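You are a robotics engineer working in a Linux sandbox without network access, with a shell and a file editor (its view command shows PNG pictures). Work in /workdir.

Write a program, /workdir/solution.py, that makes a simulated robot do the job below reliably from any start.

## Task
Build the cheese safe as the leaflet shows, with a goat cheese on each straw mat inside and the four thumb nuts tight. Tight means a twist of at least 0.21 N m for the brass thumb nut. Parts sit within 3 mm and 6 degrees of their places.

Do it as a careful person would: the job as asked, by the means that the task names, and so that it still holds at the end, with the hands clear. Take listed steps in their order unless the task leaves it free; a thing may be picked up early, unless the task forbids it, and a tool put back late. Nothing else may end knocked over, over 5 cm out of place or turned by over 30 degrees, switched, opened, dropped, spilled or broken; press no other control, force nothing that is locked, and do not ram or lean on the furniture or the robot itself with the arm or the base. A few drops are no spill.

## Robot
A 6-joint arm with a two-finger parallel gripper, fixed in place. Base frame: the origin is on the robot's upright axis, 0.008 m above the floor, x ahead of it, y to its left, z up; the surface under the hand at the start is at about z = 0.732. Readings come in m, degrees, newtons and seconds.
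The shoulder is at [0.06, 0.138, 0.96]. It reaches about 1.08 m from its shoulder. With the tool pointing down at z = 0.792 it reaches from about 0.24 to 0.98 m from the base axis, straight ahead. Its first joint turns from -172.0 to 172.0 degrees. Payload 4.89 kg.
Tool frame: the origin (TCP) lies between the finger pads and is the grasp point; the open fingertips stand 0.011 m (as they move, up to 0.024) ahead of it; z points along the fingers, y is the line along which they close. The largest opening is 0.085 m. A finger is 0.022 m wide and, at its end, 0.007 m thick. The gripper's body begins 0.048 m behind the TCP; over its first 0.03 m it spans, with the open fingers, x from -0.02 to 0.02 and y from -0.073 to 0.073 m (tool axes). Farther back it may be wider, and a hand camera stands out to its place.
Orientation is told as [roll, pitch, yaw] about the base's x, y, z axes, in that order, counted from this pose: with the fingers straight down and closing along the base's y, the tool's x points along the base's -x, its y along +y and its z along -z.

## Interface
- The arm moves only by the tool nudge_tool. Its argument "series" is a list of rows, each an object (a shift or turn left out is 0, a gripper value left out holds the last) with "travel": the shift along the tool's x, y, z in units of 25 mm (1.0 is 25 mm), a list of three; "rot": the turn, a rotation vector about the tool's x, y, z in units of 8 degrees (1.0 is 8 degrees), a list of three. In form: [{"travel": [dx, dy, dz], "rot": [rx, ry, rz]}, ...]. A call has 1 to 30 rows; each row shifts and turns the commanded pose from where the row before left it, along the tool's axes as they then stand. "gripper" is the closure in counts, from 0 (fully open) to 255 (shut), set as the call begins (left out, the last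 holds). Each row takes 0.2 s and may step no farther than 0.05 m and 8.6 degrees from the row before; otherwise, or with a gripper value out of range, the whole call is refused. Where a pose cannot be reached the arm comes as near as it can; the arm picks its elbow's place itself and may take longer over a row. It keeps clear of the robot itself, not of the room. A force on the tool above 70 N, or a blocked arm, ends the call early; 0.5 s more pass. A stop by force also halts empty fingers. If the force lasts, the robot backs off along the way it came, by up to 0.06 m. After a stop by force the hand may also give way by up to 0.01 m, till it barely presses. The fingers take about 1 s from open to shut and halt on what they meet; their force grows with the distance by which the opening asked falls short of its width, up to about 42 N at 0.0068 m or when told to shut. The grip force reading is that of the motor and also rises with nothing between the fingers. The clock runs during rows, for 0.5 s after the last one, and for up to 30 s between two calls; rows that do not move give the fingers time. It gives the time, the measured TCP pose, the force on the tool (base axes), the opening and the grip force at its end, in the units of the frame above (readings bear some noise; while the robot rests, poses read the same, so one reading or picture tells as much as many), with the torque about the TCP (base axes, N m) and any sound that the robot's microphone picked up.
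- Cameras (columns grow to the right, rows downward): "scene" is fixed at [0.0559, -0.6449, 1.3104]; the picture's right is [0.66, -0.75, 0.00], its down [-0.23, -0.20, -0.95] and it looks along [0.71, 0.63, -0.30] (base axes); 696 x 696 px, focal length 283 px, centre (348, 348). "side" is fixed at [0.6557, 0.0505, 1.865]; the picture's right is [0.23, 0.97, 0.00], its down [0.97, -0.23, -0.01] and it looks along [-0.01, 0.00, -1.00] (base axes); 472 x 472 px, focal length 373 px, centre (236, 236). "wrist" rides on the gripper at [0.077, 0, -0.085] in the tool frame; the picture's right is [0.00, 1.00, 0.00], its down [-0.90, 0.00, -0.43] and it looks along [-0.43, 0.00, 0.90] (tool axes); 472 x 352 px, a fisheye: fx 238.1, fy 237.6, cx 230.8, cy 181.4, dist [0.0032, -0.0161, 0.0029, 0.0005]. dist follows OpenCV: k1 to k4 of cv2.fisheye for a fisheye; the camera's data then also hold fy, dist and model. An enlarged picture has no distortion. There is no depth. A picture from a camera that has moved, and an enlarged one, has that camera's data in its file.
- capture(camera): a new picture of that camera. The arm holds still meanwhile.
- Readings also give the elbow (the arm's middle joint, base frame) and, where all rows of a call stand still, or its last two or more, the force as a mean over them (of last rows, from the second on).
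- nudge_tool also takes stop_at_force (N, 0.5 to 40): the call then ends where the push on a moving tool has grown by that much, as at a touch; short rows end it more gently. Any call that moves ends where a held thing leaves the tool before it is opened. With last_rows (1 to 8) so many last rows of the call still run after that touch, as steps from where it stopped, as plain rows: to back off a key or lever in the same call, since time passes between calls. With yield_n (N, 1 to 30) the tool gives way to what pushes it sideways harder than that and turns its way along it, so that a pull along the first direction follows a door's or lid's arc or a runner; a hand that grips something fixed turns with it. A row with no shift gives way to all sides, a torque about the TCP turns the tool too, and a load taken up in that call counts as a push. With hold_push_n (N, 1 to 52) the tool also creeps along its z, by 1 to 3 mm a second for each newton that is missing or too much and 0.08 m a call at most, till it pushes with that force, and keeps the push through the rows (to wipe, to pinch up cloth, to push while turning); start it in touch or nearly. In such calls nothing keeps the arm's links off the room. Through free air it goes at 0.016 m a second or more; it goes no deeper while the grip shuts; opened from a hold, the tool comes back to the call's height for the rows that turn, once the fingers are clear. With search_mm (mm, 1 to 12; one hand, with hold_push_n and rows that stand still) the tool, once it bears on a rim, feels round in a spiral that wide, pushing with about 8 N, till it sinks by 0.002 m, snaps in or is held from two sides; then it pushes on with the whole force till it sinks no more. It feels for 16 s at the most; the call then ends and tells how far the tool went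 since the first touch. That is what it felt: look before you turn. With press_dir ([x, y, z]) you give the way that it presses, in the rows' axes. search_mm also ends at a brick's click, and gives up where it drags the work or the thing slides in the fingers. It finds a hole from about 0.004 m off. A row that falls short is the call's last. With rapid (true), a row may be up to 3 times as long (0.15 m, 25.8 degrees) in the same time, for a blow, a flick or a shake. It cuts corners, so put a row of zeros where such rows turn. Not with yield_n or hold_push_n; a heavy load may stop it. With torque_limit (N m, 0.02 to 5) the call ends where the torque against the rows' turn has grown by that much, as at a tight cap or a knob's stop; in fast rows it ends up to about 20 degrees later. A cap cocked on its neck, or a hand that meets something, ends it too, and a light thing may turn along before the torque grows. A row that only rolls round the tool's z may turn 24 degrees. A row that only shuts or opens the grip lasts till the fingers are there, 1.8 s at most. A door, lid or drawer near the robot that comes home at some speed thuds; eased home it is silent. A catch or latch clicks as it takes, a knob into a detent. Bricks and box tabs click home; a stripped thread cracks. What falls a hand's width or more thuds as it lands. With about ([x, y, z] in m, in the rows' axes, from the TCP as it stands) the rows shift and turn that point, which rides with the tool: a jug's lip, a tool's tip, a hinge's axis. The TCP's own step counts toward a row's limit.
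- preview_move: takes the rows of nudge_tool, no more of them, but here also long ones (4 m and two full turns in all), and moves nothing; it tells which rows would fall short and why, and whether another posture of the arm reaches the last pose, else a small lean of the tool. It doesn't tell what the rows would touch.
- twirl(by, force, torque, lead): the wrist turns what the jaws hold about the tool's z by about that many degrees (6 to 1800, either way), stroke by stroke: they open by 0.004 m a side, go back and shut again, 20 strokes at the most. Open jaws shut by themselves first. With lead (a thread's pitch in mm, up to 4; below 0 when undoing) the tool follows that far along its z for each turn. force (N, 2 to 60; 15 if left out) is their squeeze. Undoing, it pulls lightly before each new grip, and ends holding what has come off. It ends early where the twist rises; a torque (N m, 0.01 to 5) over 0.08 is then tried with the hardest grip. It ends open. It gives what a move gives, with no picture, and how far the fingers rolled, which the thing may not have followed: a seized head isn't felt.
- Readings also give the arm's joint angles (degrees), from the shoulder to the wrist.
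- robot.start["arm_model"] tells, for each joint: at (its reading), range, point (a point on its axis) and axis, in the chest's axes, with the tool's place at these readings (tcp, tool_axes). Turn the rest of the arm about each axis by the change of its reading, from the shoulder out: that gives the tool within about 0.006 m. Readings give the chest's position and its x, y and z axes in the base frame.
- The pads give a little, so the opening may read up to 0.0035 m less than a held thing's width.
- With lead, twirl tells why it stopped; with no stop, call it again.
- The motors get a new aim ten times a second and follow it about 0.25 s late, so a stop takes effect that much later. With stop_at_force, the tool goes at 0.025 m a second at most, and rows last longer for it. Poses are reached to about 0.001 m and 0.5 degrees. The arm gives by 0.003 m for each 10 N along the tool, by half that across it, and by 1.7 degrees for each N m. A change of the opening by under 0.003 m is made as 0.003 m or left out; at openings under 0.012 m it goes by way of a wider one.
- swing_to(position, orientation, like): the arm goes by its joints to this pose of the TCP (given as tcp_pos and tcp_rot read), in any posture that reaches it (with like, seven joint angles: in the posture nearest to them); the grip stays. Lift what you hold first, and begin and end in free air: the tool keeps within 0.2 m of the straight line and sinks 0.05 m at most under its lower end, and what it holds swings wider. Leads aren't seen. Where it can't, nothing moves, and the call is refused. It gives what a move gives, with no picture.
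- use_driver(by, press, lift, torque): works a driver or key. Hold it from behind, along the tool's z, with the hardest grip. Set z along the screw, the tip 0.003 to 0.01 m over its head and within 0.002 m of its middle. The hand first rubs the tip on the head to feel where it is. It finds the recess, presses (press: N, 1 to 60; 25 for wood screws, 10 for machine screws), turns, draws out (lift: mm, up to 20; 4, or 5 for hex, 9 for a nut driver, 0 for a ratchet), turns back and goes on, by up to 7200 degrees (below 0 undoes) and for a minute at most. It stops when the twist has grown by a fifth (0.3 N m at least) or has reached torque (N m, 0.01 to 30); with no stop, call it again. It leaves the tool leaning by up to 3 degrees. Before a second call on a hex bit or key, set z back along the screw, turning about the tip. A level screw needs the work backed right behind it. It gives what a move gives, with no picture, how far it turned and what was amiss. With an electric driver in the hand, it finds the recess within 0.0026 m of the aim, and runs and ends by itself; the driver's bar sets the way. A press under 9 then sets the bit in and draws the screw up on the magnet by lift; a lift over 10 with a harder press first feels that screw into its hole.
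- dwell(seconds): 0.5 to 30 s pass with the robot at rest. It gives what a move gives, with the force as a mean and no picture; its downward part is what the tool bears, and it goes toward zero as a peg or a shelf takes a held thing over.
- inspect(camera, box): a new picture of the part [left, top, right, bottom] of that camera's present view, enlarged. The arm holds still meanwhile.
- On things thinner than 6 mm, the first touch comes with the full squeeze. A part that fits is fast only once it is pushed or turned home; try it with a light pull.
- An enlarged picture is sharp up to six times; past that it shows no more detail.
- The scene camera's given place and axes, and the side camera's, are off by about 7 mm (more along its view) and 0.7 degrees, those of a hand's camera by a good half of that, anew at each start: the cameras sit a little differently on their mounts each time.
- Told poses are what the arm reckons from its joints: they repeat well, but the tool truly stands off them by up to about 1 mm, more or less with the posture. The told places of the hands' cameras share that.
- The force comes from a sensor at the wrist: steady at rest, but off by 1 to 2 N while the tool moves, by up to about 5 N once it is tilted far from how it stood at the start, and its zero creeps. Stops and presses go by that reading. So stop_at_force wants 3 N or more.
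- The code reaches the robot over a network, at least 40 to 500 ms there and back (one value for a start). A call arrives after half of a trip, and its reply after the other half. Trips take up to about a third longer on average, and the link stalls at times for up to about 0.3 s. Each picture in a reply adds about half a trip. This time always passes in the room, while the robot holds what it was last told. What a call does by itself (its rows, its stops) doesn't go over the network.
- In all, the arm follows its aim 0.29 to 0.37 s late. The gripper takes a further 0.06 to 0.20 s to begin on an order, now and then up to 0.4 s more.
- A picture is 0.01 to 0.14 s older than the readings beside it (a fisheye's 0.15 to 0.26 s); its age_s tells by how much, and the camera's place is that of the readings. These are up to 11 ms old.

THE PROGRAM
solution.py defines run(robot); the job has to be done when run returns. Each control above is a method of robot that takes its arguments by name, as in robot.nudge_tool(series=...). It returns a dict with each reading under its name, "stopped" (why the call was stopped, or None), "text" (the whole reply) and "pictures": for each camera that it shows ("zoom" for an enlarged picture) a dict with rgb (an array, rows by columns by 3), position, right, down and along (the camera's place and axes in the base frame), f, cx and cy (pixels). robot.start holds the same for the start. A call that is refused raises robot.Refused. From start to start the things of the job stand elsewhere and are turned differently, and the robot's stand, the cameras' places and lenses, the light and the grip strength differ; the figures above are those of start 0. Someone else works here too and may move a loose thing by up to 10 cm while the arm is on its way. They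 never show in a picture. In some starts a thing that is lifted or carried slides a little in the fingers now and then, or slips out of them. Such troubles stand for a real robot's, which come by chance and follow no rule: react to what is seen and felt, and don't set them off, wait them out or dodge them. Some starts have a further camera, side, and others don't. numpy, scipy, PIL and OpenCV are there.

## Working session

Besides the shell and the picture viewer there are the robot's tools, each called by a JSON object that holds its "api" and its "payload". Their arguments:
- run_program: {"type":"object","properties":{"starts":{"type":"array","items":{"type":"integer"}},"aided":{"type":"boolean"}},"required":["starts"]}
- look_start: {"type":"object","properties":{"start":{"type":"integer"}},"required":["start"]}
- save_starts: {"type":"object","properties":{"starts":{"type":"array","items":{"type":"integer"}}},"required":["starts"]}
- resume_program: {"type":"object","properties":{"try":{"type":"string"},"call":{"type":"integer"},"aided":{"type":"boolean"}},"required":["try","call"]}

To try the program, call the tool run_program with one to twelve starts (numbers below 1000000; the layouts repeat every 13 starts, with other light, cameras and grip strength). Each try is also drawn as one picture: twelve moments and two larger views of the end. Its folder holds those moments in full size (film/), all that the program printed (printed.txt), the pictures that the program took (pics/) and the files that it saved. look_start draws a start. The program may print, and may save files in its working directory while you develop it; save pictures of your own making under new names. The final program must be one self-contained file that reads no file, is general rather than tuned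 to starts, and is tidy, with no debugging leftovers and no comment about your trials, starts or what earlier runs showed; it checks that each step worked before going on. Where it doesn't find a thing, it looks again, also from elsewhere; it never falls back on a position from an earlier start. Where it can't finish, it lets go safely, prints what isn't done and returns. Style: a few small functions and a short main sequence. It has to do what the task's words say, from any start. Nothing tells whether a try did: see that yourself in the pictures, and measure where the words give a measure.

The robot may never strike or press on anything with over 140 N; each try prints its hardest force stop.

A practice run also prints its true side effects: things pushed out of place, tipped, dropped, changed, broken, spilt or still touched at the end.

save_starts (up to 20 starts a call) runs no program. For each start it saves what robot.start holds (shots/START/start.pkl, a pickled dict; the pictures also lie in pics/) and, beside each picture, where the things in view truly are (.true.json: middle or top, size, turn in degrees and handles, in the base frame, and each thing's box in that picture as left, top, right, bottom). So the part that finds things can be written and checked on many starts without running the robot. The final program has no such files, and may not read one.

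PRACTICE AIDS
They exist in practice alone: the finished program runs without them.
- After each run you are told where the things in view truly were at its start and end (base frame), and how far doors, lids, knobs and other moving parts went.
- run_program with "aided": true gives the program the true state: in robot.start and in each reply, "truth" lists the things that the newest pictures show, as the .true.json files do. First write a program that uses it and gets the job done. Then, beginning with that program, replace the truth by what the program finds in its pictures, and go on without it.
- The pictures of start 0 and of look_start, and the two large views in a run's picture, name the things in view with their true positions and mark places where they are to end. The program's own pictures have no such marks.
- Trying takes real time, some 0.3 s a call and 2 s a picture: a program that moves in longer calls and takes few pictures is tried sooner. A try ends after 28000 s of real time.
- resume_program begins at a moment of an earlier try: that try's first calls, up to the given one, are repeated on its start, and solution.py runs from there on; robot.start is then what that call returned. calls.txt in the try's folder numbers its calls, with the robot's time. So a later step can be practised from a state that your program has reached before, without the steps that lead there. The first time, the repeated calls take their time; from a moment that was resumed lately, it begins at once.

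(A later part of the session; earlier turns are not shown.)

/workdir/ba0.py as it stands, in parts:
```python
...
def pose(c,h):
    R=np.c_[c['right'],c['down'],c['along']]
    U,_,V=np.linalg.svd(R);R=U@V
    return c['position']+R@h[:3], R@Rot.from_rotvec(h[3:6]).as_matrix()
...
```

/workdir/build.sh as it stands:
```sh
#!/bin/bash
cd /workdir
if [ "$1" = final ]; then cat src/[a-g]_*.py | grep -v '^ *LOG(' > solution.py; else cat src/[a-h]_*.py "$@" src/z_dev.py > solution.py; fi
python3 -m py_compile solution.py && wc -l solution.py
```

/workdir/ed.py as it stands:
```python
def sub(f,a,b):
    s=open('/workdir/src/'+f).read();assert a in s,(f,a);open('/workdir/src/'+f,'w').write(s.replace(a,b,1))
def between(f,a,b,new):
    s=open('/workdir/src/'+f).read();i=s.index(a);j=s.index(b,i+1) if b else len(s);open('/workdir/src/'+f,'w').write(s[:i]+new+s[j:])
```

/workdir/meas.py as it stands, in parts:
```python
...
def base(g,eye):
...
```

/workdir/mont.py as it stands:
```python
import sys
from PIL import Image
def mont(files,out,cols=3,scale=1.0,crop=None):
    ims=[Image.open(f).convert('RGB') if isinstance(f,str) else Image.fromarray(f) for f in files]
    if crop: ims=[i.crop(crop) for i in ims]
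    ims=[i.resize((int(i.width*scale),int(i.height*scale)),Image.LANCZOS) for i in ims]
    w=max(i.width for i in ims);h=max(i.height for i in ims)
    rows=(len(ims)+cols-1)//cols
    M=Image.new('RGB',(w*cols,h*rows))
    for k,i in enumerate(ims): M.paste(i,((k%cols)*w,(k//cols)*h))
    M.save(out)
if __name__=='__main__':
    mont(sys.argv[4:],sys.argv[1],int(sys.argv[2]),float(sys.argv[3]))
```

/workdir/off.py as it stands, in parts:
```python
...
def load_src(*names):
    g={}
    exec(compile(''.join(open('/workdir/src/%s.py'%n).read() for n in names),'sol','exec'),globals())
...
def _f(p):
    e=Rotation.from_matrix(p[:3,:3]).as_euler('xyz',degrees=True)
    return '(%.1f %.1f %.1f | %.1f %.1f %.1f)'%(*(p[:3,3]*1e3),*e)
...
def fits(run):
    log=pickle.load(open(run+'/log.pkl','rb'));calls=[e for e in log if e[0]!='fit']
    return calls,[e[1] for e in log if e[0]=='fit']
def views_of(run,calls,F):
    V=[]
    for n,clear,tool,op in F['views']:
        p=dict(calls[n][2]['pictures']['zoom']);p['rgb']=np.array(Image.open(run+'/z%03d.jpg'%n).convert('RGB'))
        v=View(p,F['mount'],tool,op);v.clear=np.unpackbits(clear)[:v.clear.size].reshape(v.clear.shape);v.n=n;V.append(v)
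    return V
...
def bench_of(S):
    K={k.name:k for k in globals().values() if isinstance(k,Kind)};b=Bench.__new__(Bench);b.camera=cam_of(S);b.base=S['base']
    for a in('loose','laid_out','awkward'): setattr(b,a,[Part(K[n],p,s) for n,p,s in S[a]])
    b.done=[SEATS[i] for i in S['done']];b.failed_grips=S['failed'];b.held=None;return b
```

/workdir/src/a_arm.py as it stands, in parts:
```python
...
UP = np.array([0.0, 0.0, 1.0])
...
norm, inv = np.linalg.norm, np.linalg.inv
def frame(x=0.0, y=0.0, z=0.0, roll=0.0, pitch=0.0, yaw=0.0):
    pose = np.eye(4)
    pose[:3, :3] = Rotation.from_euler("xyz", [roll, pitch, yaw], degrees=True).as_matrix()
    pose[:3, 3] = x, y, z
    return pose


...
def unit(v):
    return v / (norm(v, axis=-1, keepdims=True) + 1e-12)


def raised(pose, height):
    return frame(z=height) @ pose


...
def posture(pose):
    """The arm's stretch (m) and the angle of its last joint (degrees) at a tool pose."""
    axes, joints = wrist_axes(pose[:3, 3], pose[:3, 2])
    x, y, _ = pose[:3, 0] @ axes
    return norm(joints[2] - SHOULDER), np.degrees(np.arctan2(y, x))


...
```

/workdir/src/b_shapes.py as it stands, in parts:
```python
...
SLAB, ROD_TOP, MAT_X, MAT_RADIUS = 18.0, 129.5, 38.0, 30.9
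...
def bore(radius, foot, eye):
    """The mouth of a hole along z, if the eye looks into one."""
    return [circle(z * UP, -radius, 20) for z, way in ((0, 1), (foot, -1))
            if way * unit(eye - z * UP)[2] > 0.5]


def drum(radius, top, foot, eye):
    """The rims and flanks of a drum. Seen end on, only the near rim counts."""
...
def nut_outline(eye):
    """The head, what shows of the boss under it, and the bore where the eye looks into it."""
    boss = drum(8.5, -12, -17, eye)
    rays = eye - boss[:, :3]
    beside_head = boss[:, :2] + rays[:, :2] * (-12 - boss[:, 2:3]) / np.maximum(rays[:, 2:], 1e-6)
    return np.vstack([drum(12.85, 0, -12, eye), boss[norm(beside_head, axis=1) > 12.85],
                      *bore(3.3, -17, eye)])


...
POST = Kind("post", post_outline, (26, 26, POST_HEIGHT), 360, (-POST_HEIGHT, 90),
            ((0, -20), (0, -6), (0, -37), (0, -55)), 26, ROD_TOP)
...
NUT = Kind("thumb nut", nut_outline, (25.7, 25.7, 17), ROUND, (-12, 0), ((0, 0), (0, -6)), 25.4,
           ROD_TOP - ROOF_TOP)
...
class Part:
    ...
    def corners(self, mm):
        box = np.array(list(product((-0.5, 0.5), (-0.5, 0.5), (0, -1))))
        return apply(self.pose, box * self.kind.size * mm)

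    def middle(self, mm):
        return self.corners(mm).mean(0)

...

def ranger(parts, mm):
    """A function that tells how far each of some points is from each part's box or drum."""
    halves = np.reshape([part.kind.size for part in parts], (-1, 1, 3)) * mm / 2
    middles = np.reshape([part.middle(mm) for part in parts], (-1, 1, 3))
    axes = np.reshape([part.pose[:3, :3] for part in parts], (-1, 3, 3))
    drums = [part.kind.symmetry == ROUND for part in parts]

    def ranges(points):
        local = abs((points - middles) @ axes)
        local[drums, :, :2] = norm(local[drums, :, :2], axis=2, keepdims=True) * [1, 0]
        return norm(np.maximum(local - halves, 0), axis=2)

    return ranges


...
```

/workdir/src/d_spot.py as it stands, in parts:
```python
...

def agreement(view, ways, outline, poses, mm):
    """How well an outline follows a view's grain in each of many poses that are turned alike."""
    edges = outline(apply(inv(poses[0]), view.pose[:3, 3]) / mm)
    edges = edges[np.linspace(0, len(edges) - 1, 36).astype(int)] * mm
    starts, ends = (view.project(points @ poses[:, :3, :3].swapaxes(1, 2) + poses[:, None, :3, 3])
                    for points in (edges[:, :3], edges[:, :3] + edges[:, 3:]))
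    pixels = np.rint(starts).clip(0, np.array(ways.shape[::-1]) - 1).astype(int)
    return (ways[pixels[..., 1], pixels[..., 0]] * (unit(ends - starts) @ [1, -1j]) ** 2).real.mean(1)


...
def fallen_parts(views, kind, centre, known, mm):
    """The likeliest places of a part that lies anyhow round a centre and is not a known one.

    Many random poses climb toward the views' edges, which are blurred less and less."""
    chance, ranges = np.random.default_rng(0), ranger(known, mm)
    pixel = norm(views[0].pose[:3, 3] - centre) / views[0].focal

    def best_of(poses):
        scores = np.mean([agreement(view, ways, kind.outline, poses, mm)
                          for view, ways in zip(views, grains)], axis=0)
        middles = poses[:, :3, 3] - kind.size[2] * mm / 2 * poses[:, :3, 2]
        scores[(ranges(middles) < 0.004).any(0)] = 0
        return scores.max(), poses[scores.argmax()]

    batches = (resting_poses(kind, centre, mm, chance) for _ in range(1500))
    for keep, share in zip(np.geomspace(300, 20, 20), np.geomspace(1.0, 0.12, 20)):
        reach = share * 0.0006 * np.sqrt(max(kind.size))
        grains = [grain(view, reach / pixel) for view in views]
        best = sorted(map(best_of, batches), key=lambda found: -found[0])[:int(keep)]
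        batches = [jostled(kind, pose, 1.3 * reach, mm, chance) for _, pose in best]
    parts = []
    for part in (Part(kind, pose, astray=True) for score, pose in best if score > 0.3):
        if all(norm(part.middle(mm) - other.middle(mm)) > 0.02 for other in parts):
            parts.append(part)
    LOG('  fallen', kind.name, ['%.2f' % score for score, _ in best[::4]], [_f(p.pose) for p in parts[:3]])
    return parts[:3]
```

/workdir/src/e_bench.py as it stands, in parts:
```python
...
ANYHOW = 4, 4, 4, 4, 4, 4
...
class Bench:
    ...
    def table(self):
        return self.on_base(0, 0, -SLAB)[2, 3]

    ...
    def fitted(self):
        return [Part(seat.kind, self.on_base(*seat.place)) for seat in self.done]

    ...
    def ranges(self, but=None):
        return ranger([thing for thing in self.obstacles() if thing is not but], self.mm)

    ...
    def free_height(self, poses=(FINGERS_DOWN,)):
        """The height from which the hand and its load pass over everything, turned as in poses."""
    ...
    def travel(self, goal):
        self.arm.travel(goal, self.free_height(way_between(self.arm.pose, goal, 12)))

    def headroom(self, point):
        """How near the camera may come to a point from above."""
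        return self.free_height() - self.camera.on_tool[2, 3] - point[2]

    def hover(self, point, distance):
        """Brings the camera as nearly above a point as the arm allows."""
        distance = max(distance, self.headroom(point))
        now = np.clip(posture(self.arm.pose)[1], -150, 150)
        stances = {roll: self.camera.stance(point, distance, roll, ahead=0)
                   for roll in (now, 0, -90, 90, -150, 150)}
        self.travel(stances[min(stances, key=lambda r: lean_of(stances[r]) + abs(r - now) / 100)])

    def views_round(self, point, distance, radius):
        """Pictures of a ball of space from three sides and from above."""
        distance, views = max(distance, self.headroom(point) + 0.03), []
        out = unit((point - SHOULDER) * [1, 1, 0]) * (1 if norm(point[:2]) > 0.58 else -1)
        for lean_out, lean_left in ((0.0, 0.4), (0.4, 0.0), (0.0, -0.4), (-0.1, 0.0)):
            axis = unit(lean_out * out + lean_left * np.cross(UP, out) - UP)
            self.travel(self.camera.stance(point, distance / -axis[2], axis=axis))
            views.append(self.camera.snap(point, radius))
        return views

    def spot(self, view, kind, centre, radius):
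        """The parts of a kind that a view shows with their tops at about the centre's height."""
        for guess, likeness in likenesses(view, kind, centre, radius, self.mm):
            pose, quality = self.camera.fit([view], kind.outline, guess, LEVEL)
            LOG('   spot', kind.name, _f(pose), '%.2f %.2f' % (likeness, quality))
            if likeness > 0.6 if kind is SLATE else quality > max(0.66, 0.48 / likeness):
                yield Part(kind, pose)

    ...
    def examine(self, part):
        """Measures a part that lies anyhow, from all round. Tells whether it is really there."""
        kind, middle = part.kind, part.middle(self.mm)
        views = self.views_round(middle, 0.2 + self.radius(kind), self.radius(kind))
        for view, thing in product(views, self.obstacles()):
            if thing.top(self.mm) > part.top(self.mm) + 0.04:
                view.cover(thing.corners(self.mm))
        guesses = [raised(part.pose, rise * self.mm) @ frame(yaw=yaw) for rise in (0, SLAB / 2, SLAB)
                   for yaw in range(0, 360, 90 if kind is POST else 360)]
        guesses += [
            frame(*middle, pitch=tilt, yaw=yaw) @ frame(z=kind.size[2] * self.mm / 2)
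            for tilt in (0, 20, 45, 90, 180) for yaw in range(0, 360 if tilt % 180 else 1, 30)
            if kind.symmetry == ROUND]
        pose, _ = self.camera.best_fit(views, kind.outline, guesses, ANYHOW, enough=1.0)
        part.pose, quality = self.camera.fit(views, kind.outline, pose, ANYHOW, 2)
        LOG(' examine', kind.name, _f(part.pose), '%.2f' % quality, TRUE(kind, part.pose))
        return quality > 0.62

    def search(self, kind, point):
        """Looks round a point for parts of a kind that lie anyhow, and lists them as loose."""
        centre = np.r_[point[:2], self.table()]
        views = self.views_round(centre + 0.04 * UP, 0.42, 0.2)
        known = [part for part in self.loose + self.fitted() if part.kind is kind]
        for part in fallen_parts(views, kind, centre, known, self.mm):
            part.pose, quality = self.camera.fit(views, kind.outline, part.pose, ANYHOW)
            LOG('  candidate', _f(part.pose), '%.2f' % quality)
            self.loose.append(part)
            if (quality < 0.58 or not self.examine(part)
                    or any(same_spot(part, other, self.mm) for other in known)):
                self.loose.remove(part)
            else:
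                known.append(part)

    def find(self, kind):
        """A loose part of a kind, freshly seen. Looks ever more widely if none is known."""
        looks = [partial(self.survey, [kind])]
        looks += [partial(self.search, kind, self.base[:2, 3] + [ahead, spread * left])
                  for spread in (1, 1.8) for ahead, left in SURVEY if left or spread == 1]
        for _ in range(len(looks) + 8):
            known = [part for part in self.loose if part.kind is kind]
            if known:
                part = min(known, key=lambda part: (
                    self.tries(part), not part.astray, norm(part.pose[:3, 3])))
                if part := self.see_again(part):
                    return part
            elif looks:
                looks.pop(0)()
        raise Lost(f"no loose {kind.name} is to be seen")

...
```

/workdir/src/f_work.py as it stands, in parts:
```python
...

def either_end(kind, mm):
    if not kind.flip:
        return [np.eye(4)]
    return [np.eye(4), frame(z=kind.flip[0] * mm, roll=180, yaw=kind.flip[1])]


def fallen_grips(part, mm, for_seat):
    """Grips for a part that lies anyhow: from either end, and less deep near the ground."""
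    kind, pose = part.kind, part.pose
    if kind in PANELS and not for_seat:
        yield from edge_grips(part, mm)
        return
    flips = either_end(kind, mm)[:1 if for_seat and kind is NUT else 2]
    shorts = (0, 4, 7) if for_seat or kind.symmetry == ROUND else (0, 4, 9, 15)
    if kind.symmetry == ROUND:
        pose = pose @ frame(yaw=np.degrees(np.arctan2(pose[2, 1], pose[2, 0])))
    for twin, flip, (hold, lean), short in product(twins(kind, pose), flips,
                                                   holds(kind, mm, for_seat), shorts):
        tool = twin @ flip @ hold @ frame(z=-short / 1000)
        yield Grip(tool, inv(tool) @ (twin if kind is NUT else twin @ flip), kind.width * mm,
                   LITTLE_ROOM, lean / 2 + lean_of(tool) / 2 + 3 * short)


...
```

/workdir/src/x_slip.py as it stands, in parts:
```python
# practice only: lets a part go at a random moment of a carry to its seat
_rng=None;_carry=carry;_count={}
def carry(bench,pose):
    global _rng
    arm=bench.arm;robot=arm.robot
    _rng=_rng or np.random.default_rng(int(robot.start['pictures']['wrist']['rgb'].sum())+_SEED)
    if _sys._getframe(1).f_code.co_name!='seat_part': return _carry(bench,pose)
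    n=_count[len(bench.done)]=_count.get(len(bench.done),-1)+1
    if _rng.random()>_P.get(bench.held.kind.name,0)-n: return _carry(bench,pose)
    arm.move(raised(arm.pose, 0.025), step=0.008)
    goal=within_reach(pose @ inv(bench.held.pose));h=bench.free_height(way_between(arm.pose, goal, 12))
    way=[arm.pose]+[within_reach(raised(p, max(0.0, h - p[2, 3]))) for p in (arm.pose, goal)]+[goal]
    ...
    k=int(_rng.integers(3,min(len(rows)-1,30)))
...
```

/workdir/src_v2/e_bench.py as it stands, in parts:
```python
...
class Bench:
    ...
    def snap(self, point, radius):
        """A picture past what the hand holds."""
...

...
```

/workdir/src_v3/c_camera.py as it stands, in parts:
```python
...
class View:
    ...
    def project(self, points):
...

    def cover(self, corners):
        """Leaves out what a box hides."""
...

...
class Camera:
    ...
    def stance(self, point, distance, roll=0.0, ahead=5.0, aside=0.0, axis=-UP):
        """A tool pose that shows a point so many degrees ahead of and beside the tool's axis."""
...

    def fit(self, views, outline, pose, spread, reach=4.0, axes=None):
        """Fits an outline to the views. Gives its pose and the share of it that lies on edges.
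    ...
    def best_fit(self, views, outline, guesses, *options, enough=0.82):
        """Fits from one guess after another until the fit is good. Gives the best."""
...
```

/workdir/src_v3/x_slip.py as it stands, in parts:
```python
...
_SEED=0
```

View /workdir/pics/m.png

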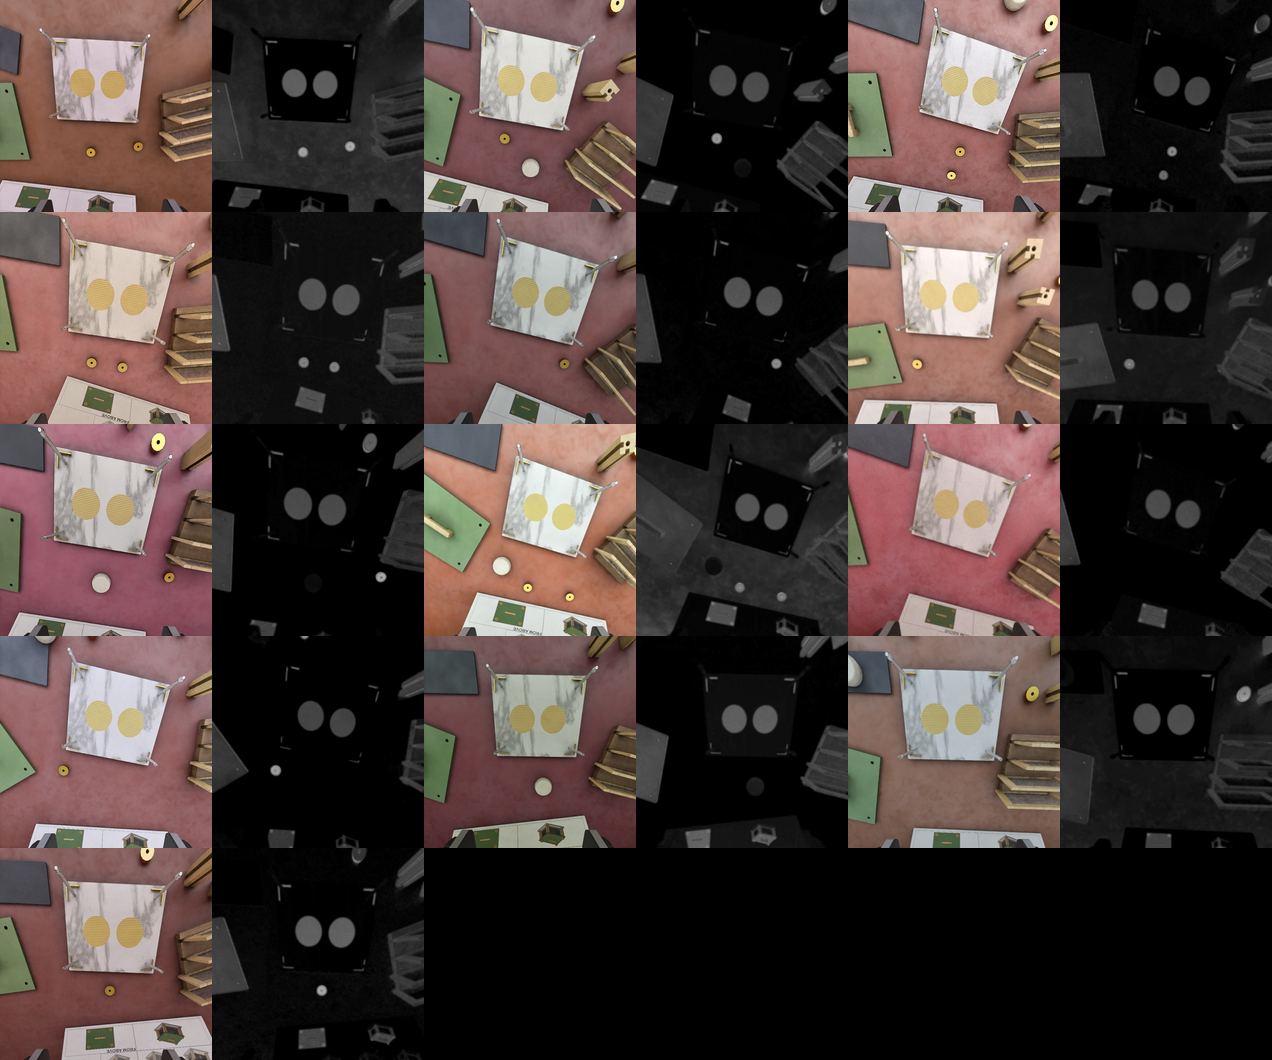

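```bash
cd /workdir && python3 - <<'EOF'
import pickle,glob,numpy as np
for s in range(13):
    L=B=None
    for f in sorted(glob.glob('runs/*_start%d/log.pkl'%s))[::-1]:
        for e in pickle.load(open(f,'rb'))[:400]:
            for t in e[2].get('truth') or []:
                if t['name']=='leaflet' and not L: L=t
                if t['name']=='cheese safe base' and not B: B=t
        if L and B: break
    if L and B:
        a=np.radians(L['yaw']);u=np.array([np.cos(a),np.sin(a)]);n=np.array([-u[1],u[0]]);d=np.subtract(L['centre'],B['centre'])[:2]
        print(s,'base',B['centre'],B['yaw'],'leaflet',L['centre'],L['size'],L['yaw'],L['foot_top_z'],'along %.3f normal %.3f'%(d@u,d@n),'dir of base %.0f'%np.degrees(np.arctan2(B['centre'][1],B['centre'][0])))
    else: print(s,L,B and B['centre'])
EOF
python3 mont.py pics/m.png 3 0.7 shots/0/pics/000_scene.png shots/2/pics/000_scene.png shots/7/pics/000_scene.png shots/0/pics/000_side.png shots/2/pics/000_side.png shots/7/pics/000_side.png
```

```text
0 base [0.793, -0.016, 0.8] -103.0 leaflet [1.15, -0.191, 0.864] [0.42, 0.193, 0.265] -108.0 [0.731, 0.997] along 0.056 normal 0.394 dir of base -1
1 base [0.676, 0.097, 0.817] -103.0 leaflet [1.046, -0.083, 0.876] [0.42, 0.193, 0.265] -111.0 [0.743, 1.008] along 0.035 normal 0.410 dir of base 8
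2 base [0.577, 0.391, 0.816] -83.0 leaflet [0.993, 0.38, 0.876] [0.42, 0.193, 0.265] -81.0 [0.744, 1.009] along 0.076 normal 0.409 dir of base 34
3 base [0.611, 0.29, 0.817] -85.0 leaflet [0.961, 0.394, 0.873] [0.42, 0.193, 0.265] -96.0 [0.74, 1.005] along -0.140 normal 0.337 dir of base 25
4 None [0.635, 0.322, 0.808]
5 base [0.768, -0.004, 0.815] -103.0 leaflet [1.141, -0.137, 0.875] [0.42, 0.193, 0.265] -102.0 [0.742, 1.008] along 0.053 normal 0.393 dir of base -0
6 base [0.677, 0.061, 0.818] -104.0 leaflet [1.096, -0.064, 0.874] [0.42, 0.193, 0.265] -106.0 [0.741, 1.006] along 0.005 normal 0.437 dir of base 5
7 base [0.552, 0.402, 0.809] -82.0 leaflet [0.892, 0.518, 0.873] [0.42, 0.193, 0.265] -81.0 [0.74, 1.006] along -0.061 normal 0.354 dir of base 36
8 base [0.645, 0.268, 0.813] -95.0 leaflet [1.005, 0.365, 0.875] [0.42, 0.193, 0.265] -95.0 [0.743, 1.008] along -0.128 normal 0.350 dir of base 23Traceback (most recent call last):
  File "<stdin>", line 6, in <module>
AttributeError: 'list' object has no attribute 'get'
```

View /workdir/pics/m.png

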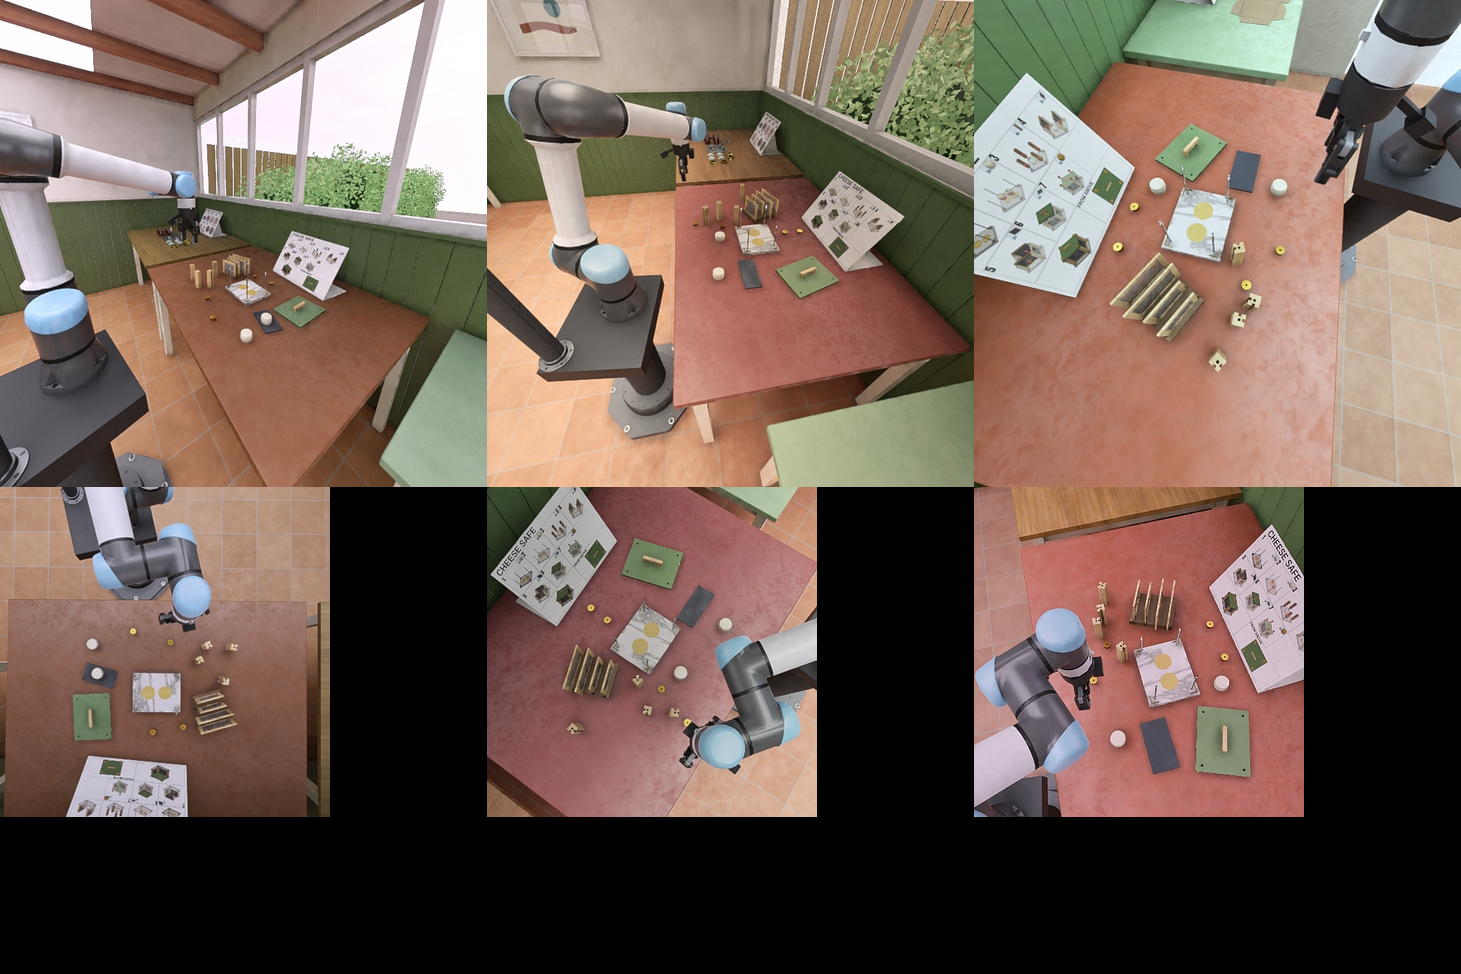

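```bash
cd /workdir && python3 - <<'EOF'
from ed import *
# shapes
sub('b_shapes.py','''    """The head, what shows of the boss under it, and the bore where the eye looks into it."""
    boss = drum(8.5, -12, -17, eye)
    rays = eye - boss[:, :3]
    beside_head = boss[:, :2] + rays[:, :2] * (-12 - boss[:, 2:3]) / np.maximum(rays[:, 2:], 1e-6)
    return np.vstack([drum(12.85, 0, -12, eye), boss[norm(beside_head, axis=1) > 12.85],
                      *bore(3.3, -17, eye)])
''','''    """The head, the boss where it shows beside it, and the bore where the eye looks into it."""
    boss = drum(8.5, -12, -17, eye)
    rays = eye - boss[:, :3]
    beside_head = boss[:, :2] + rays[:, :2] * (-12 - boss[:, 2:3]) / (rays[:, 2:] + 1e-9)
    return np.vstack([drum(12.85, 0, -12, eye), boss[norm(beside_head, axis=1) > 12.85],
                      *bore(3.3, -17, eye)])
''')
between('f_work.py','def either_end','def fallen_grips','')
sub('b_shapes.py','def ranger(','''def either_end(kind, mm):
    """A part's own frame and, if it may lie upside down, the frame of its other end."""
    if not kind.flip:
        return [np.eye(4)]
    return [np.eye(4), frame(z=kind.flip[0] * mm, roll=180, yaw=kind.flip[1])]


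def ranger(''')
# search
sub('d_spot.py','def agreement(','''def brassiness(view, size):
    """How much yellower than its surroundings a spot of so many pixels is, at each pixel."""
    yellow, blue = view.rgb[..., :2].min(2), view.rgb[..., 2]
    share = (yellow - blue) / (yellow + blue + 40)
    spots = ndimage.gaussian_filter(share, size / 5) - ndimage.gaussian_filter(share, size)
    return np.maximum(spots, 0) * view.clear


def look_up(image, pixels):
    pixels = np.rint(pixels).clip(0, np.array(image.shape[::-1]) - 1).astype(int)
    return image[pixels[..., 1], pixels[..., 0]]


def agreement(''')
sub('d_spot.py','''    pixels = np.rint(starts).clip(0, np.array(ways.shape[::-1]) - 1).astype(int)
    return (ways[pixels[..., 1], pixels[..., 0]] * (unit(ends - starts) @ [1, -1j]) ** 2).real.mean(1)
''','''    return (look_up(ways, starts) * (unit(ends - starts) @ [1, -1j]) ** 2).real.mean(1)
''')
sub('d_spot.py','''    pixel = norm(views[0].pose[:3, 3] - centre) / views[0].focal
''','''    pixel = norm(views[0].pose[:3, 3] - centre) / views[0].focal
    for view, part in product(views, known):
        if part.kind is NUT:
            view.cover(part.corners(mm))
    brass = [brassiness(view, kind.size[0] * mm / pixel) for view in views if kind is NUT]
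''')
sub('d_spot.py','''        scores[(ranges(middles) < 0.004).any(0)] = 0
''','''        scores += sum(look_up(spots, view.project(middles)) for view, spots in zip(views, brass))
        scores[(ranges(middles) < 0.003).any(0)] = 0
''')
between('e_bench.py','    def headroom','    def spot(','''    def headroom(self, point):
        """How near the camera may come to a point from above. The leaflet is behind the parts."""
        behind = min(0.3, 1.4 * (point[0] - self.base[0, 3] - 0.08))
        return max(self.free_height(), self.table() + behind) - self.camera.on_tool[2, 3] - point[2]

    def hover(self, point, distance, axis=-UP):
        """Makes the camera look down on a point, as nearly along an axis as the arm allows."""
        distance = max(distance, self.headroom(point)) / -axis[2]
        now = np.clip(posture(self.arm.pose)[1], -150, 150)
        stances = {roll: self.camera.stance(point, distance, roll, ahead=0, axis=axis)
                   for roll in (now, 0, -90, 90, -150, 150)}
        self.travel(stances[min(stances, key=lambda roll: (
            norm(stances[roll][:3, 2] - axis) + abs(roll - now) / 5000))])

    def views_round(self, point, distance, radius):
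        """Pictures of a ball of space from above and from the three sides away from the base."""
        distance, views = max(distance, self.headroom(point) + 0.03), []
        inward = unit((self.base[:3, 3] + [0.02, 0, 0] - point) * [1, 1, 0])
        for lean_in, lean_left in ((0.1, 0.4), (0.4, 0.0), (0.1, -0.4), (-0.05, 0.0)):
            axis = unit(lean_in * inward + lean_left * np.cross(UP, inward) - UP)
            self.hover(point, distance, axis)
            views.append(self.camera.snap(point, radius))
        return views

''')
sub('e_bench.py','''        guesses = [raised(part.pose, rise * self.mm) @ frame(yaw=yaw) for rise in (0, SLAB / 2, SLAB)
                   for yaw in range(0, 360, 90 if kind is POST else 360)]
''','''        guesses = [raised(part.pose, rise * self.mm) @ frame(yaw=yaw) for rise in (0, SLAB / 2, SLAB)
                   for yaw in range(0, 360, 90 if kind is POST else 360)]
''')
sub('e_bench.py','''        part.pose, quality = self.camera.fit(views, kind.outline, pose, ANYHOW, 2)
        LOG(' examine\'''','''        ends = [pose @ end for end in either_end(kind, self.mm)]
        part.pose, quality = self.camera.best_fit(views, kind.outline, ends, ANYHOW, 2, enough=1.0)
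        LOG(' examine\'''')
between('e_bench.py','    def search(','    def find(','''    def search(self, kind, point):
        """Looks round a point for a part of a kind that lies anyhow, and lists it as loose."""
        centre, known = np.r_[point[:2], self.table()], self.loose + self.fitted()
        views = self.views_round(centre + 0.04 * UP, 0.42, 0.2)
        for rank, part in enumerate(fallen_parts(views, kind, centre, known, self.mm)):
            part.pose, quality = self.camera.fit(views, kind.outline, part.pose, ANYHOW)
            LOG('  candidate', _f(part.pose), '%.2f' % quality)
            self.loose.append(part)
            if (quality > (0.58 if rank else 0.4) and self.examine(part)
                    and (ranger(known, self.mm)(part.middle(self.mm)) > 0.002).all()):
                return
            self.loose.remove(part)

''')
EOF
cat > t_fall.py <<'EOF'
# usage: t_fall.py run:n kindname  : re-run the wide search offline
exec(open('off.py').read());load_src('a_arm','b_shapes','c_camera','d_spot','e_bench')
def LOG(*a): print(*a)
for a in sys.argv[2:]:
    r,n=a.split(':');run='runs/'+r;calls,FS=fits(run);n=int(n)
    F=[F for F in FS if F['who']=='search' and F['n']==n][0];b=bench_of([f for f in FS if 'state' in f and f['n']<=n][-1]['state'])
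    V=views_of(run,calls,F)
    for v in V: v.clear=np.pad(np.ones(np.array(v.rgb.shape[:2]) - 8, np.uint8), 4)
    P=V[-1].pose;c=P[:3,3]+P[:3,2]*(b.table()+.04-P[2,3])/P[2,2];c[2]=b.table();t=time.time()
    fallen_parts(V,globals()[sys.argv[1]],c,b.loose+b.fitted(),b.mm);print(time.time()-t)
EOF
python3 t_fall.py NUT 027_start0:639 027_start0:687 027_start0:488
```

```text
  fallen thumb nut ['0.80', '0.79', '0.79', '0.78', '0.78'] ['(857.5 -135.1 744.4 | -158.2 25.5 -38.7)']
16.31656050682068
  fallen thumb nut ['1.24', '0.80', '0.72', '0.72', '0.70'] ['(865.2 -132.3 735.5 | 171.8 -40.2 66.7)', '(1069.4 -236.2 796.6 | -42.5 -14.3 74.2)', '(1049.3 -298.1 795.8 | -42.4 12.4 102.0)']
15.844799280166626
  fallen thumb nut ['1.38', '1.38', '1.37', '1.37', '1.37'] ['(633.7 32.5 729.4 | -174.4 -2.2 54.5)']
16.894804000854492
```

```bash
cd /workdir && head -3 runs/027_start0/calls.txt; tail -2 runs/027_start0/calls.txt; python3 mkres.py 027_start0:496; cat > src/x_cfg.py <<'EOF'
_SEED=1;_P={'short panel':.75,'long panel':.75,'roof':1,'thumb nut':1.3}
EOF
./build.sh src/x_slip.py src/x_cfg.py src/x_state.py
```

```text
1 2.8 s nudge_tool
2 3.0 s inspect
3 7.8 s nudge_tool
1094 2916.7 s nudge_tool
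1095 2916.9 s inspect
027_start0 resume at call 496 fill 11
1643 solution.py
```

{"api": "resume_program", "payload": {"try": "027_start0", "call": 751, "aided": true}}

```text
start 0: the program ran to its end; ended at 3974 s after 741 calls; force stops 2, the hardest at 166 N; side effects: none; picture: runs/028_start0/film.png
truly, at the start (base frame, m): grooved post middle [0.694, 0.184, 0.783], turned -77.0 degrees; grooved post middle [0.644, 0.23, 0.783], turned 15.0 degrees; grooved post middle [0.799, 0.265, 0.783], turned 162.0 degrees; grooved post middle [0.674, 0.327, 0.783], turned 65.0 degrees; short mesh panel middle [0.853, 0.19, 0.79], turned -87.0 degrees; short mesh panel middle [0.893, 0.192, 0.79], turned -87.0 degrees; long mesh panel middle [0.932, 0.194, 0.79], turned -87.0 degrees; long mesh panel middle [0.971, 0.196, 0.79], turned -87.0 degrees; round goat cheese middle [0.657, -0.241, 0.754], turned 119.0 degrees; round goat cheese middle [0.531, -0.236, 0.746], turned -97.0 degrees; cheese safe roof middle [0.834, -0.308, 0.75], turned 170.0 degrees; brass thumb nut middle [0.515, -0.056, 0.739], turned 79.0 degrees; brass thumb nut middle [0.597, 0.088, 0.739], turned 79.0 degrees; brass thumb nut middle [0.952, -0.068, 0.739], turned 68.0 degrees; brass thumb nut middle [0.959, 0.062, 0.739], turned -148.0 degrees; cheese safe base middle [0.793, -0.016, 0.8], turned -103.0 degrees
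truly, at the end (base frame, m): grooved post middle [0.71, 0.111, 0.802], turned -3.0 degrees; grooved post middle [0.718, 0.27, 0.805], turned -92.0 degrees; grooved post middle [0.832, 0.105, 0.802], turned 90.0 degrees; short mesh panel middle [0.66, 0.198, 0.748], turned -104.0 degrees; short mesh panel middle [0.77, 0.108, 0.801], turned 177.0 degrees; long mesh panel middle [0.835, 0.185, 0.803], turned 87.0 degrees; round goat cheese middle [0.777, 0.151, 0.766], turned -123.0 degrees; round goat cheese middle [0.779, 0.216, 0.768], turned -71.0 degrees; cheese safe roof middle [0.776, 0.186, 0.874], turned -93.0 degrees; brass thumb nut middle [0.718, 0.268, 0.874], turned -81.0 degrees; brass thumb nut middle [0.687, -0.008, 0.743], turned -172.0 degrees; brass thumb nut middle [0.71, 0.109, 0.87], turned 170.0 degrees; brass thumb nut middle [0.832, 0.103, 0.87], turned -159.0 degrees; cheese safe base middle [0.775, 0.187, 0.804], turned -93.0 degrees; panel stand middle [0.939, 0.295, 0.744], turned -136.0 degrees; cheese slate middle [0.669, -0.238, 0.735], turned -119.0 degrees
Trying again: practice.
Trying again: practice.
Trying again: practice.
Trying again: practice.
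Trying again: the thumb nut is not as it seemed.
Trying again: practice.
Trying again: the rods are not to be seen.
Trying again: the rods are not to be seen.
Trying again: the rods are not to be seen.
Trying again: the rods are not to be seen.
Trying again: the rods are not to be seen.
Trying again: the arm was stopped on its way.
Also, the arm was stopped on its way.
Trying again: practice.
Giving up the thumb nut could not be fitted
done 14
```

```bash
cd /workdir; python3 rec.py '028*' | cut -c1-160
```

```text
== 028_start0
10 examine thumb nut (635 31 732|-180 0 180) 0.87 TRUE [636, 31, 739] yaw -167.0 tilt 180
10 plan 411 (627 37 760|-180 30 142) (6 0 30|0 -30 180) 24 (563 -66 743|-91 90 0)
22 put (0 0 0|0 0 0) F[-1.2 -0.3 2. ] TRUE [563, -75, 744] yaw -180.0 tilt 90
34 examine thumb nut (565 -67 744|-24 90 67) 0.71 TRUE [566, -75, 744] yaw -179.0 tilt 90
34 plan 224 (564 -57 762|180 30 91) (0 0 20|-180 60 -180) 24 (563 -74 747|0 0 -89)
46 put (0 0 -1|0 0 0) F[-2.8 0. 1.5] TRUE [564, -75, 740] yaw -130.0 tilt 2
58 examine thumb nut (563 -75 747|0 0 -89) 0.82 TRUE [564, -75, 739] yaw -131.0 tilt 0
58 plan 29 (563 -75 764|180 0 176) (0 0 17|180 0 180) 24 False
67 DROP thumb nut 5 15
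85 examine thumb nut (433 -115 732|180 0 180) 0.78 TRUE [434, -115, 739] yaw -50.0 tilt 180
119 plan 409 (430 -106 761|-180 30 111) (6 0 30|0 -30 180) 24 (563 -66 743|-91 90 0)
131 put (0 0 0|0 0 0) F[-1.2 -1.3 1.5] TRUE [563, -75, 743] yaw 0.0 tilt 90
143 examine thumb nut (570 -66 743|81 86 172) 0.65 TRUE [571, -75, 743] yaw -180.0 tilt 90
143 plan 225 (570 -56 761|180 29 90) (0 0 20|-180 60 -180) 24 (563 -74 747|0 0 -89)
155 put (0 1 -1|0 0 0) F[-1.4 0.2 1.3] TRUE [564, -75, 740] yaw 106.0 tilt 2
167 examine thumb nut (563 -75 747|0 1 0) 0.78 TRUE [564, -75, 739] yaw 106.0 tilt 0
167 plan 29 (563 -75 764|180 -1 169) (0 0 17|-180 0 -180) 24 False
202 DROP thumb nut 10 15
220 examine thumb nut (783 -40 879|-95 -15 78) 0.31 TRUE [751, 74, 868] yaw -91.0 tilt 0
224 plan 31 (951 -68 759|180 0 -120) (0 0 13|180 0 180) 24 False
264 DROP thumb nut 17 19
282 examine thumb nut (811 -104 872|82 86 -105) 0.69 TRUE [820, -105, 873] yaw 83.0 tilt 90
290 plan 239 (802 -103 889|180 30 173) (0 0 20|180 60 180) 24 (612 -26 747|0 0 -119)
303 put (0 1 -1|0 0 0) F[-0.5 -0.2 0. ] TRUE [612, -27, 740] yaw 22.0 tilt 1
315 examine thumb nut (611 -27 747|-1 0 -119) 0.73 TRUE [613, -27, 739] yaw 22.0 tilt 0
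315 plan 29 (612 -27 764|180 -1 169) (0 0 17|-180 0 -180) 24 False
324 DROP thumb nut 11 15
342 examine thumb nut (835 -106 881|0 0 0) 0.98 TRUE [836, -107, 873] yaw 25.0 tilt 0
350 plan 29 (835 -106 898|-180 0 175) (0 0 17|180 0 180) 24 False
383 TROUBLE the thumb nut is not as it seemed thumb nut (454 22 799|180 0 150)
395 examine thumb nut (454 21 732|-180 -1 180) 0.73 TRUE [455, 21, 739] yaw 126.0 tilt 180
395 plan 411 (449 30 760|-179 30 121) (6 0 30|0 -30 180) 24 (563 -66 743|-91 90 0)
407 put (1 0 0|0 0 0) F[-1.3 -0.1 1.2] TRUE [563, -75, 744] yaw -173.0 tilt 89
419 examine thumb nut (561 -66 744|-34 90 56) 0.72 TRUE [563, -75, 744] yaw -180.0 tilt 90
419 plan 225 (561 -57 761|180 30 90) (0 0 20|-180 60 -180) 24 (563 -74 747|0 0 -89)
431 put (0 1 0|0 1 0) F[ 0.1 -0.1 1.5] TRUE [564, -75, 740] yaw -104.0 tilt 1
443 examine thumb nut (563 -75 747|-1 0 -89) 0.69 TRUE [564, -75, 739] yaw -104.0 tilt 0
443 plan 29 (563 -75 764|-180 -1 -173) (0 0 17|-180 0 -180) 24 False
452 DROP thumb nut 9 18
470 examine thumb nut (605 45 732|-180 0 180) 0.98 TRUE [606, 46, 739] yaw 145.0 tilt 180
480 plan 410 (595 46 760|-180 30 175) (6 0 30|0 -30 180) 24 (563 -66 743|-91 90 0)
493 put (1 0 0|0 0 0) F[-1.6 0.7 0.7] TRUE [563, -75, 744] yaw 1.0 tilt 90
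505 seek base (846 165 748|0 0 139) 0.24358974358974358
515 seek base (843 199 748|0 0 123) 0.25462962962962965
525 seek base (808 241 748|0 0 89) 0.2809734513274336
525 TROUBLE the rods are not to be seen thumb nut (799 153 1100|-178 2 35)
537 seek base (807 242 748|0 0 89) 0.26216814159292035
547 seek base (808 241 748|0 0 89) 0.26548672566371684
557 seek base (807 242 748|0 0 90) 0.2853982300884956
557 TROUBLE the rods are not to be seen thumb nut (830 164 1098|-177 0 92)
569 seek base (808 244 748|0 0 89) 0.2776548672566372
579 seek base (807 244 748|0 0 89) 0.26991150442477874
589 seek base (807 244 748|0 0 90) 0.2676991150442478
589 TROUBLE the rods are not to be seen thumb nut (830 166 1098|-177 0 92)
601 seek base (807 245 748|0 0 89) 0.28207964601769914
611 seek base (840 208 748|0 0 133) 0.28762135922330095
621 seek base (809 228 748|0 0 88) 0.2842920353982301
621 TROUBLE the rods are not to be seen thumb nut (796 162 1100|-178 2 36)
633 seek base (808 238 748|0 0 92) 0.2809734513274336
643 seek base (845 173 748|0 0 94) 0.3055555555555556
653 seek base (844 173 748|0 0 93) 0.2743362831858407
653 TROUBLE the rods are not to be seen thumb nut (860 96 1098|-177 0 87)
665 seek base (840 195 748|0 0 176) 0.2665929203539823
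675 examine thumb nut (564 -67 744|97 87 -172) 0.67 TRUE [565, -75, 744] yaw 0.0 tilt 90
675 plan 222 (564 -57 761|180 30 91) (0 0 20|-180 60 -180) 24 (612 -26 747|0 0 -29)
683 TROUBLE the arm was stopped on its way thumb nut (623 -30 877|179 -53 151)
704 examine thumb nut (747 70 876|0 1 30) 0.98 TRUE [748, 71, 868] yaw -89.0 tilt 0
714 plan 18 (748 70 888|-180 -1 161) (0 0 13|-180 0 -180) 24 False
723 DROP thumb nut 7 11
741 examine thumb nut (831 103 877|1 0 30) 0.90 TRUE [832, 103, 870] yaw -159.0 tilt 1
```

```bash
cd /workdir && python3 rec.py '028*' 470 506 -v| cut -c1-200; python3 - <<'EOF'
exec(open('off.py').read())
calls,FS=fits('runs/028_start0')
for n in range(478,498):
    nm,kw,r=calls[n]
    T=[(t['centre'],t['yaw']) for t in r.get('truth') or [] if t['name']=='cheese safe roof']
    print(n,nm,len(kw.get('series',[])),r.get('t'),r.get('tcp_pos'),r.get('tcp_rot'),r.get('force'),r.get('joint angles'),T)
EOF
```

```text
== 028_start0
470 examine thumb nut (605 45 732|-180 -0.4 180) 0.98 TRUE [606, 46, 739] yaw 145.0 tilt 180
470 fill thumb nut 14
472 sight rod (-0.3 -0.5 0.4|0.0 0.0 -0.0) 1.00 
472 track (792 -15.8 748|0.1 -0.1 77)
480 examine thumb nut (605 45 732|-180 -0.1 180) 0.80 TRUE [606, 46, 739] yaw 145.0 tilt 180
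480 plan 410 (595 46 760|-180 30 175) (5.6 0.0 30|0.0 -30 180) 24 (563 -66 743|-91 90 0.0)
480 planning took 14 s
485 down True (-0.3 -0.0 0.2|-0.0 -0.1 0.1) [-0.1 -1.4 0.4]
486 shut 0.0245 0.0237 41.8 [-0.5 -1.3 0.6]
491 in hand (-0.5 -0.3 2.1|-0.2 0.5 0.2) 0.81
493 [nudge_tool] STOP ['stopped in row 30: force']
493 put (0.7 0.1 -0.0|0.2 -0.1 -0.1) F[-1.6 0.7 0.7] TRUE [563, -75, 744] yaw 1.0 tilt 90
495 fill thumb nut 14
497 sight rod (0.2 -0.3 -0.1|-0.0 0.0 0.0) 0.64 
505 fallen base ['0.36', '0.35', '0.33', '0.32', '0.32'] ['(845 165 769|43 -74 139)', '(877 -4.1 857|-71 -44 -116)', '(924 171 755|-18.9 -67 -160)']
505 seek base (846 165 748|-0.0 -0.1 139) 0.24358974358974358
478 inspect 0 None None None None None [([0.794, -0.016, 0.87], -102.0)]
479 nudge_tool 10 3196.3 [0.6917, 0.0581, 0.9598] [1.4, 2.3, 10.9] [0.2, -1.5, -0.3] [-7.2, 23.1, 0.0, 88.6, 109.1, 89.4, -18.0] [([0.794, -0.016, 0.87], -102.0)]
480 inspect 0 None None None None None [([0.794, -0.016, 0.87], -102.0)]
481 inspect 0 None None None None None [([0.794, -0.016, 0.87], -102.0)]
482 nudge_tool 1 3213.5 [0.6917, 0.058, 0.9598] [1.4, 2.3, 10.9] [0.1, -1.4, 0.0] [-7.2, 23.1, 0.0, 88.6, 109.1, 89.4, -18.0] [([0.794, -0.016, 0.87], -102.0)]
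483 nudge_tool 14 3217.2 [0.5916, 0.0465, 0.7999] [-0.6, -29.7, -5.0] [1.0, -1.3, -0.8] [-10.6, 27.6, 0.0, 136.0, 193.2, 87.8, -4.9] [([0.794, -0.016, 0.87], -102.0)]
484 nudge_tool 3 3218.6 [0.5931, 0.0464, 0.7902] [-0.1, -30.0, -5.2] [0.1, -2.1, 0.8] [-10.8, 29.6, 0.0, 136.0, 195.4, 87.3, -4.9] [([0.794, -0.016, 0.87], -102.0)]
485 nudge_tool 18 3223.1 [0.5958, 0.0462, 0.7602] [-0.1, -30.0, -5.2] [-0.1, -1.4, 0.4] [-10.7, 35.4, 0.0, 135.1, 200.4, 87.4, -4.8] [([0.794, -0.016, 0.87], -102.0)]
486 nudge_tool 1 3224.8 [0.5957, 0.0461, 0.7603] [-0.2, -30.0, -4.7] [-0.5, -1.3, 0.6] [-10.9, 35.4, 0.0, 135.2, 200.4, 87.1, -5.4] [([0.794, -0.016, 0.87], -102.0)]
487 nudge_tool 6 3226.8 [0.5955, 0.0463, 0.7852] [-0.1, -30.0, -4.7] [0.8, -1.8, -1.2] [-10.9, 30.7, 0.0, 135.6, 196.1, 87.0, -5.4] [([0.794, -0.016, 0.87], -102.0)]
488 nudge_tool 30 3233.7 [0.5627, -0.0938, 0.7981] [-0.4, 60.0, -90.2] [0.1, 0.1, 0.3] [-44.2, 37.4, 0.0, 102.8, 89.7, 51.8, 27.2] [([0.794, -0.016, 0.87], -102.0)]
489 nudge_tool 2 3234.9 [0.5627, -0.0937, 0.7982] [-0.4, 60.0, -90.2] [0.2, -0.1, -0.1] [-44.2, 37.4, 0.0, 102.8, 89.7, 51.9, 27.2] [([0.794, -0.016, 0.87], -102.0)]
490 inspect 0 None None None None None [([0.794, -0.016, 0.87], -102.0)]
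491 inspect 0 None None None None None [([0.794, -0.016, 0.87], -102.0)]
492 nudge_tool 3 3238.4 [0.5631, -0.0966, 0.7788] [0.3, 59.6, -89.1] [0.5, 0.2, 0.1] [-44.3, 39.5, 0.0, 102.6, 91.9, 52.3, 26.8] [([0.794, -0.016, 0.87], -102.0)]
493 nudge_tool 30 3245.1 [0.5633, -0.0963, 0.7536] [0.3, 59.6, -89.1] [-0.7, 0.7, 1.6] [-44.2, 42.3, 0.0, 102.7, 94.8, 52.3, 26.8] [([0.794, -0.016, 0.87], -102.0)]
494 nudge_tool 1 3246.4 [0.5634, -0.0964, 0.7536] [0.3, 59.6, -89.1] [-0.8, 0.7, 1.0] [-44.2, 42.3, 0.0, 102.7, 94.8, 52.3, 26.8] [([0.794, -0.016, 0.87], -102.0)]
495 nudge_tool 6 3248.4 [0.5637, -0.1022, 0.7926] [0.2, 59.6, -88.6] [-0.3, 0.6, 0.8] [-44.5, 38.5, 0.0, 101.5, 89.4, 52.9, 26.2] [([0.794, -0.016, 0.87], -102.0)]
496 nudge_tool 21 3253.5 [0.9353, 0.0063, 0.933] [-0.1, 0.1, -32.5] [0.5, -1.9, 0.0] [-8.4, 61.6, 0.0, 26.4, 87.9, 90.1, 24.1] [([0.794, -0.016, 0.87], -102.0)]
497 inspect 0 None None None None None [([0.794, -0.016, 0.87], -102.0)]
```

```bash
cd /workdir && python3 t_ex.py 160 3 028_start0:472,497; grep -h 'sight rod' runs/02[5-8]*/dev.txt | awk '{print $NF}' | sort | uniq -c | sort -k2 -n | head -50 | tr '\n' ' '
```

```text
028_start0 472 [('1.00', 0)]
028_start0 497 [('0.64', 0), ('0.62', 0), ('0.61', 0), ('0.60', 0), ('0.51', 0), ('0.33', 0), ('0.25', 0), ('0.24', 0)]
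     12 0.00       1 0.08       1 0.29       1 0.31       1 0.51       1 0.64       1 0.87       1 0.89       1 0.90       2 0.92       3 0.93       6 0.94       9 0.96      23 0.97      61 0.99     154 1.00 
```

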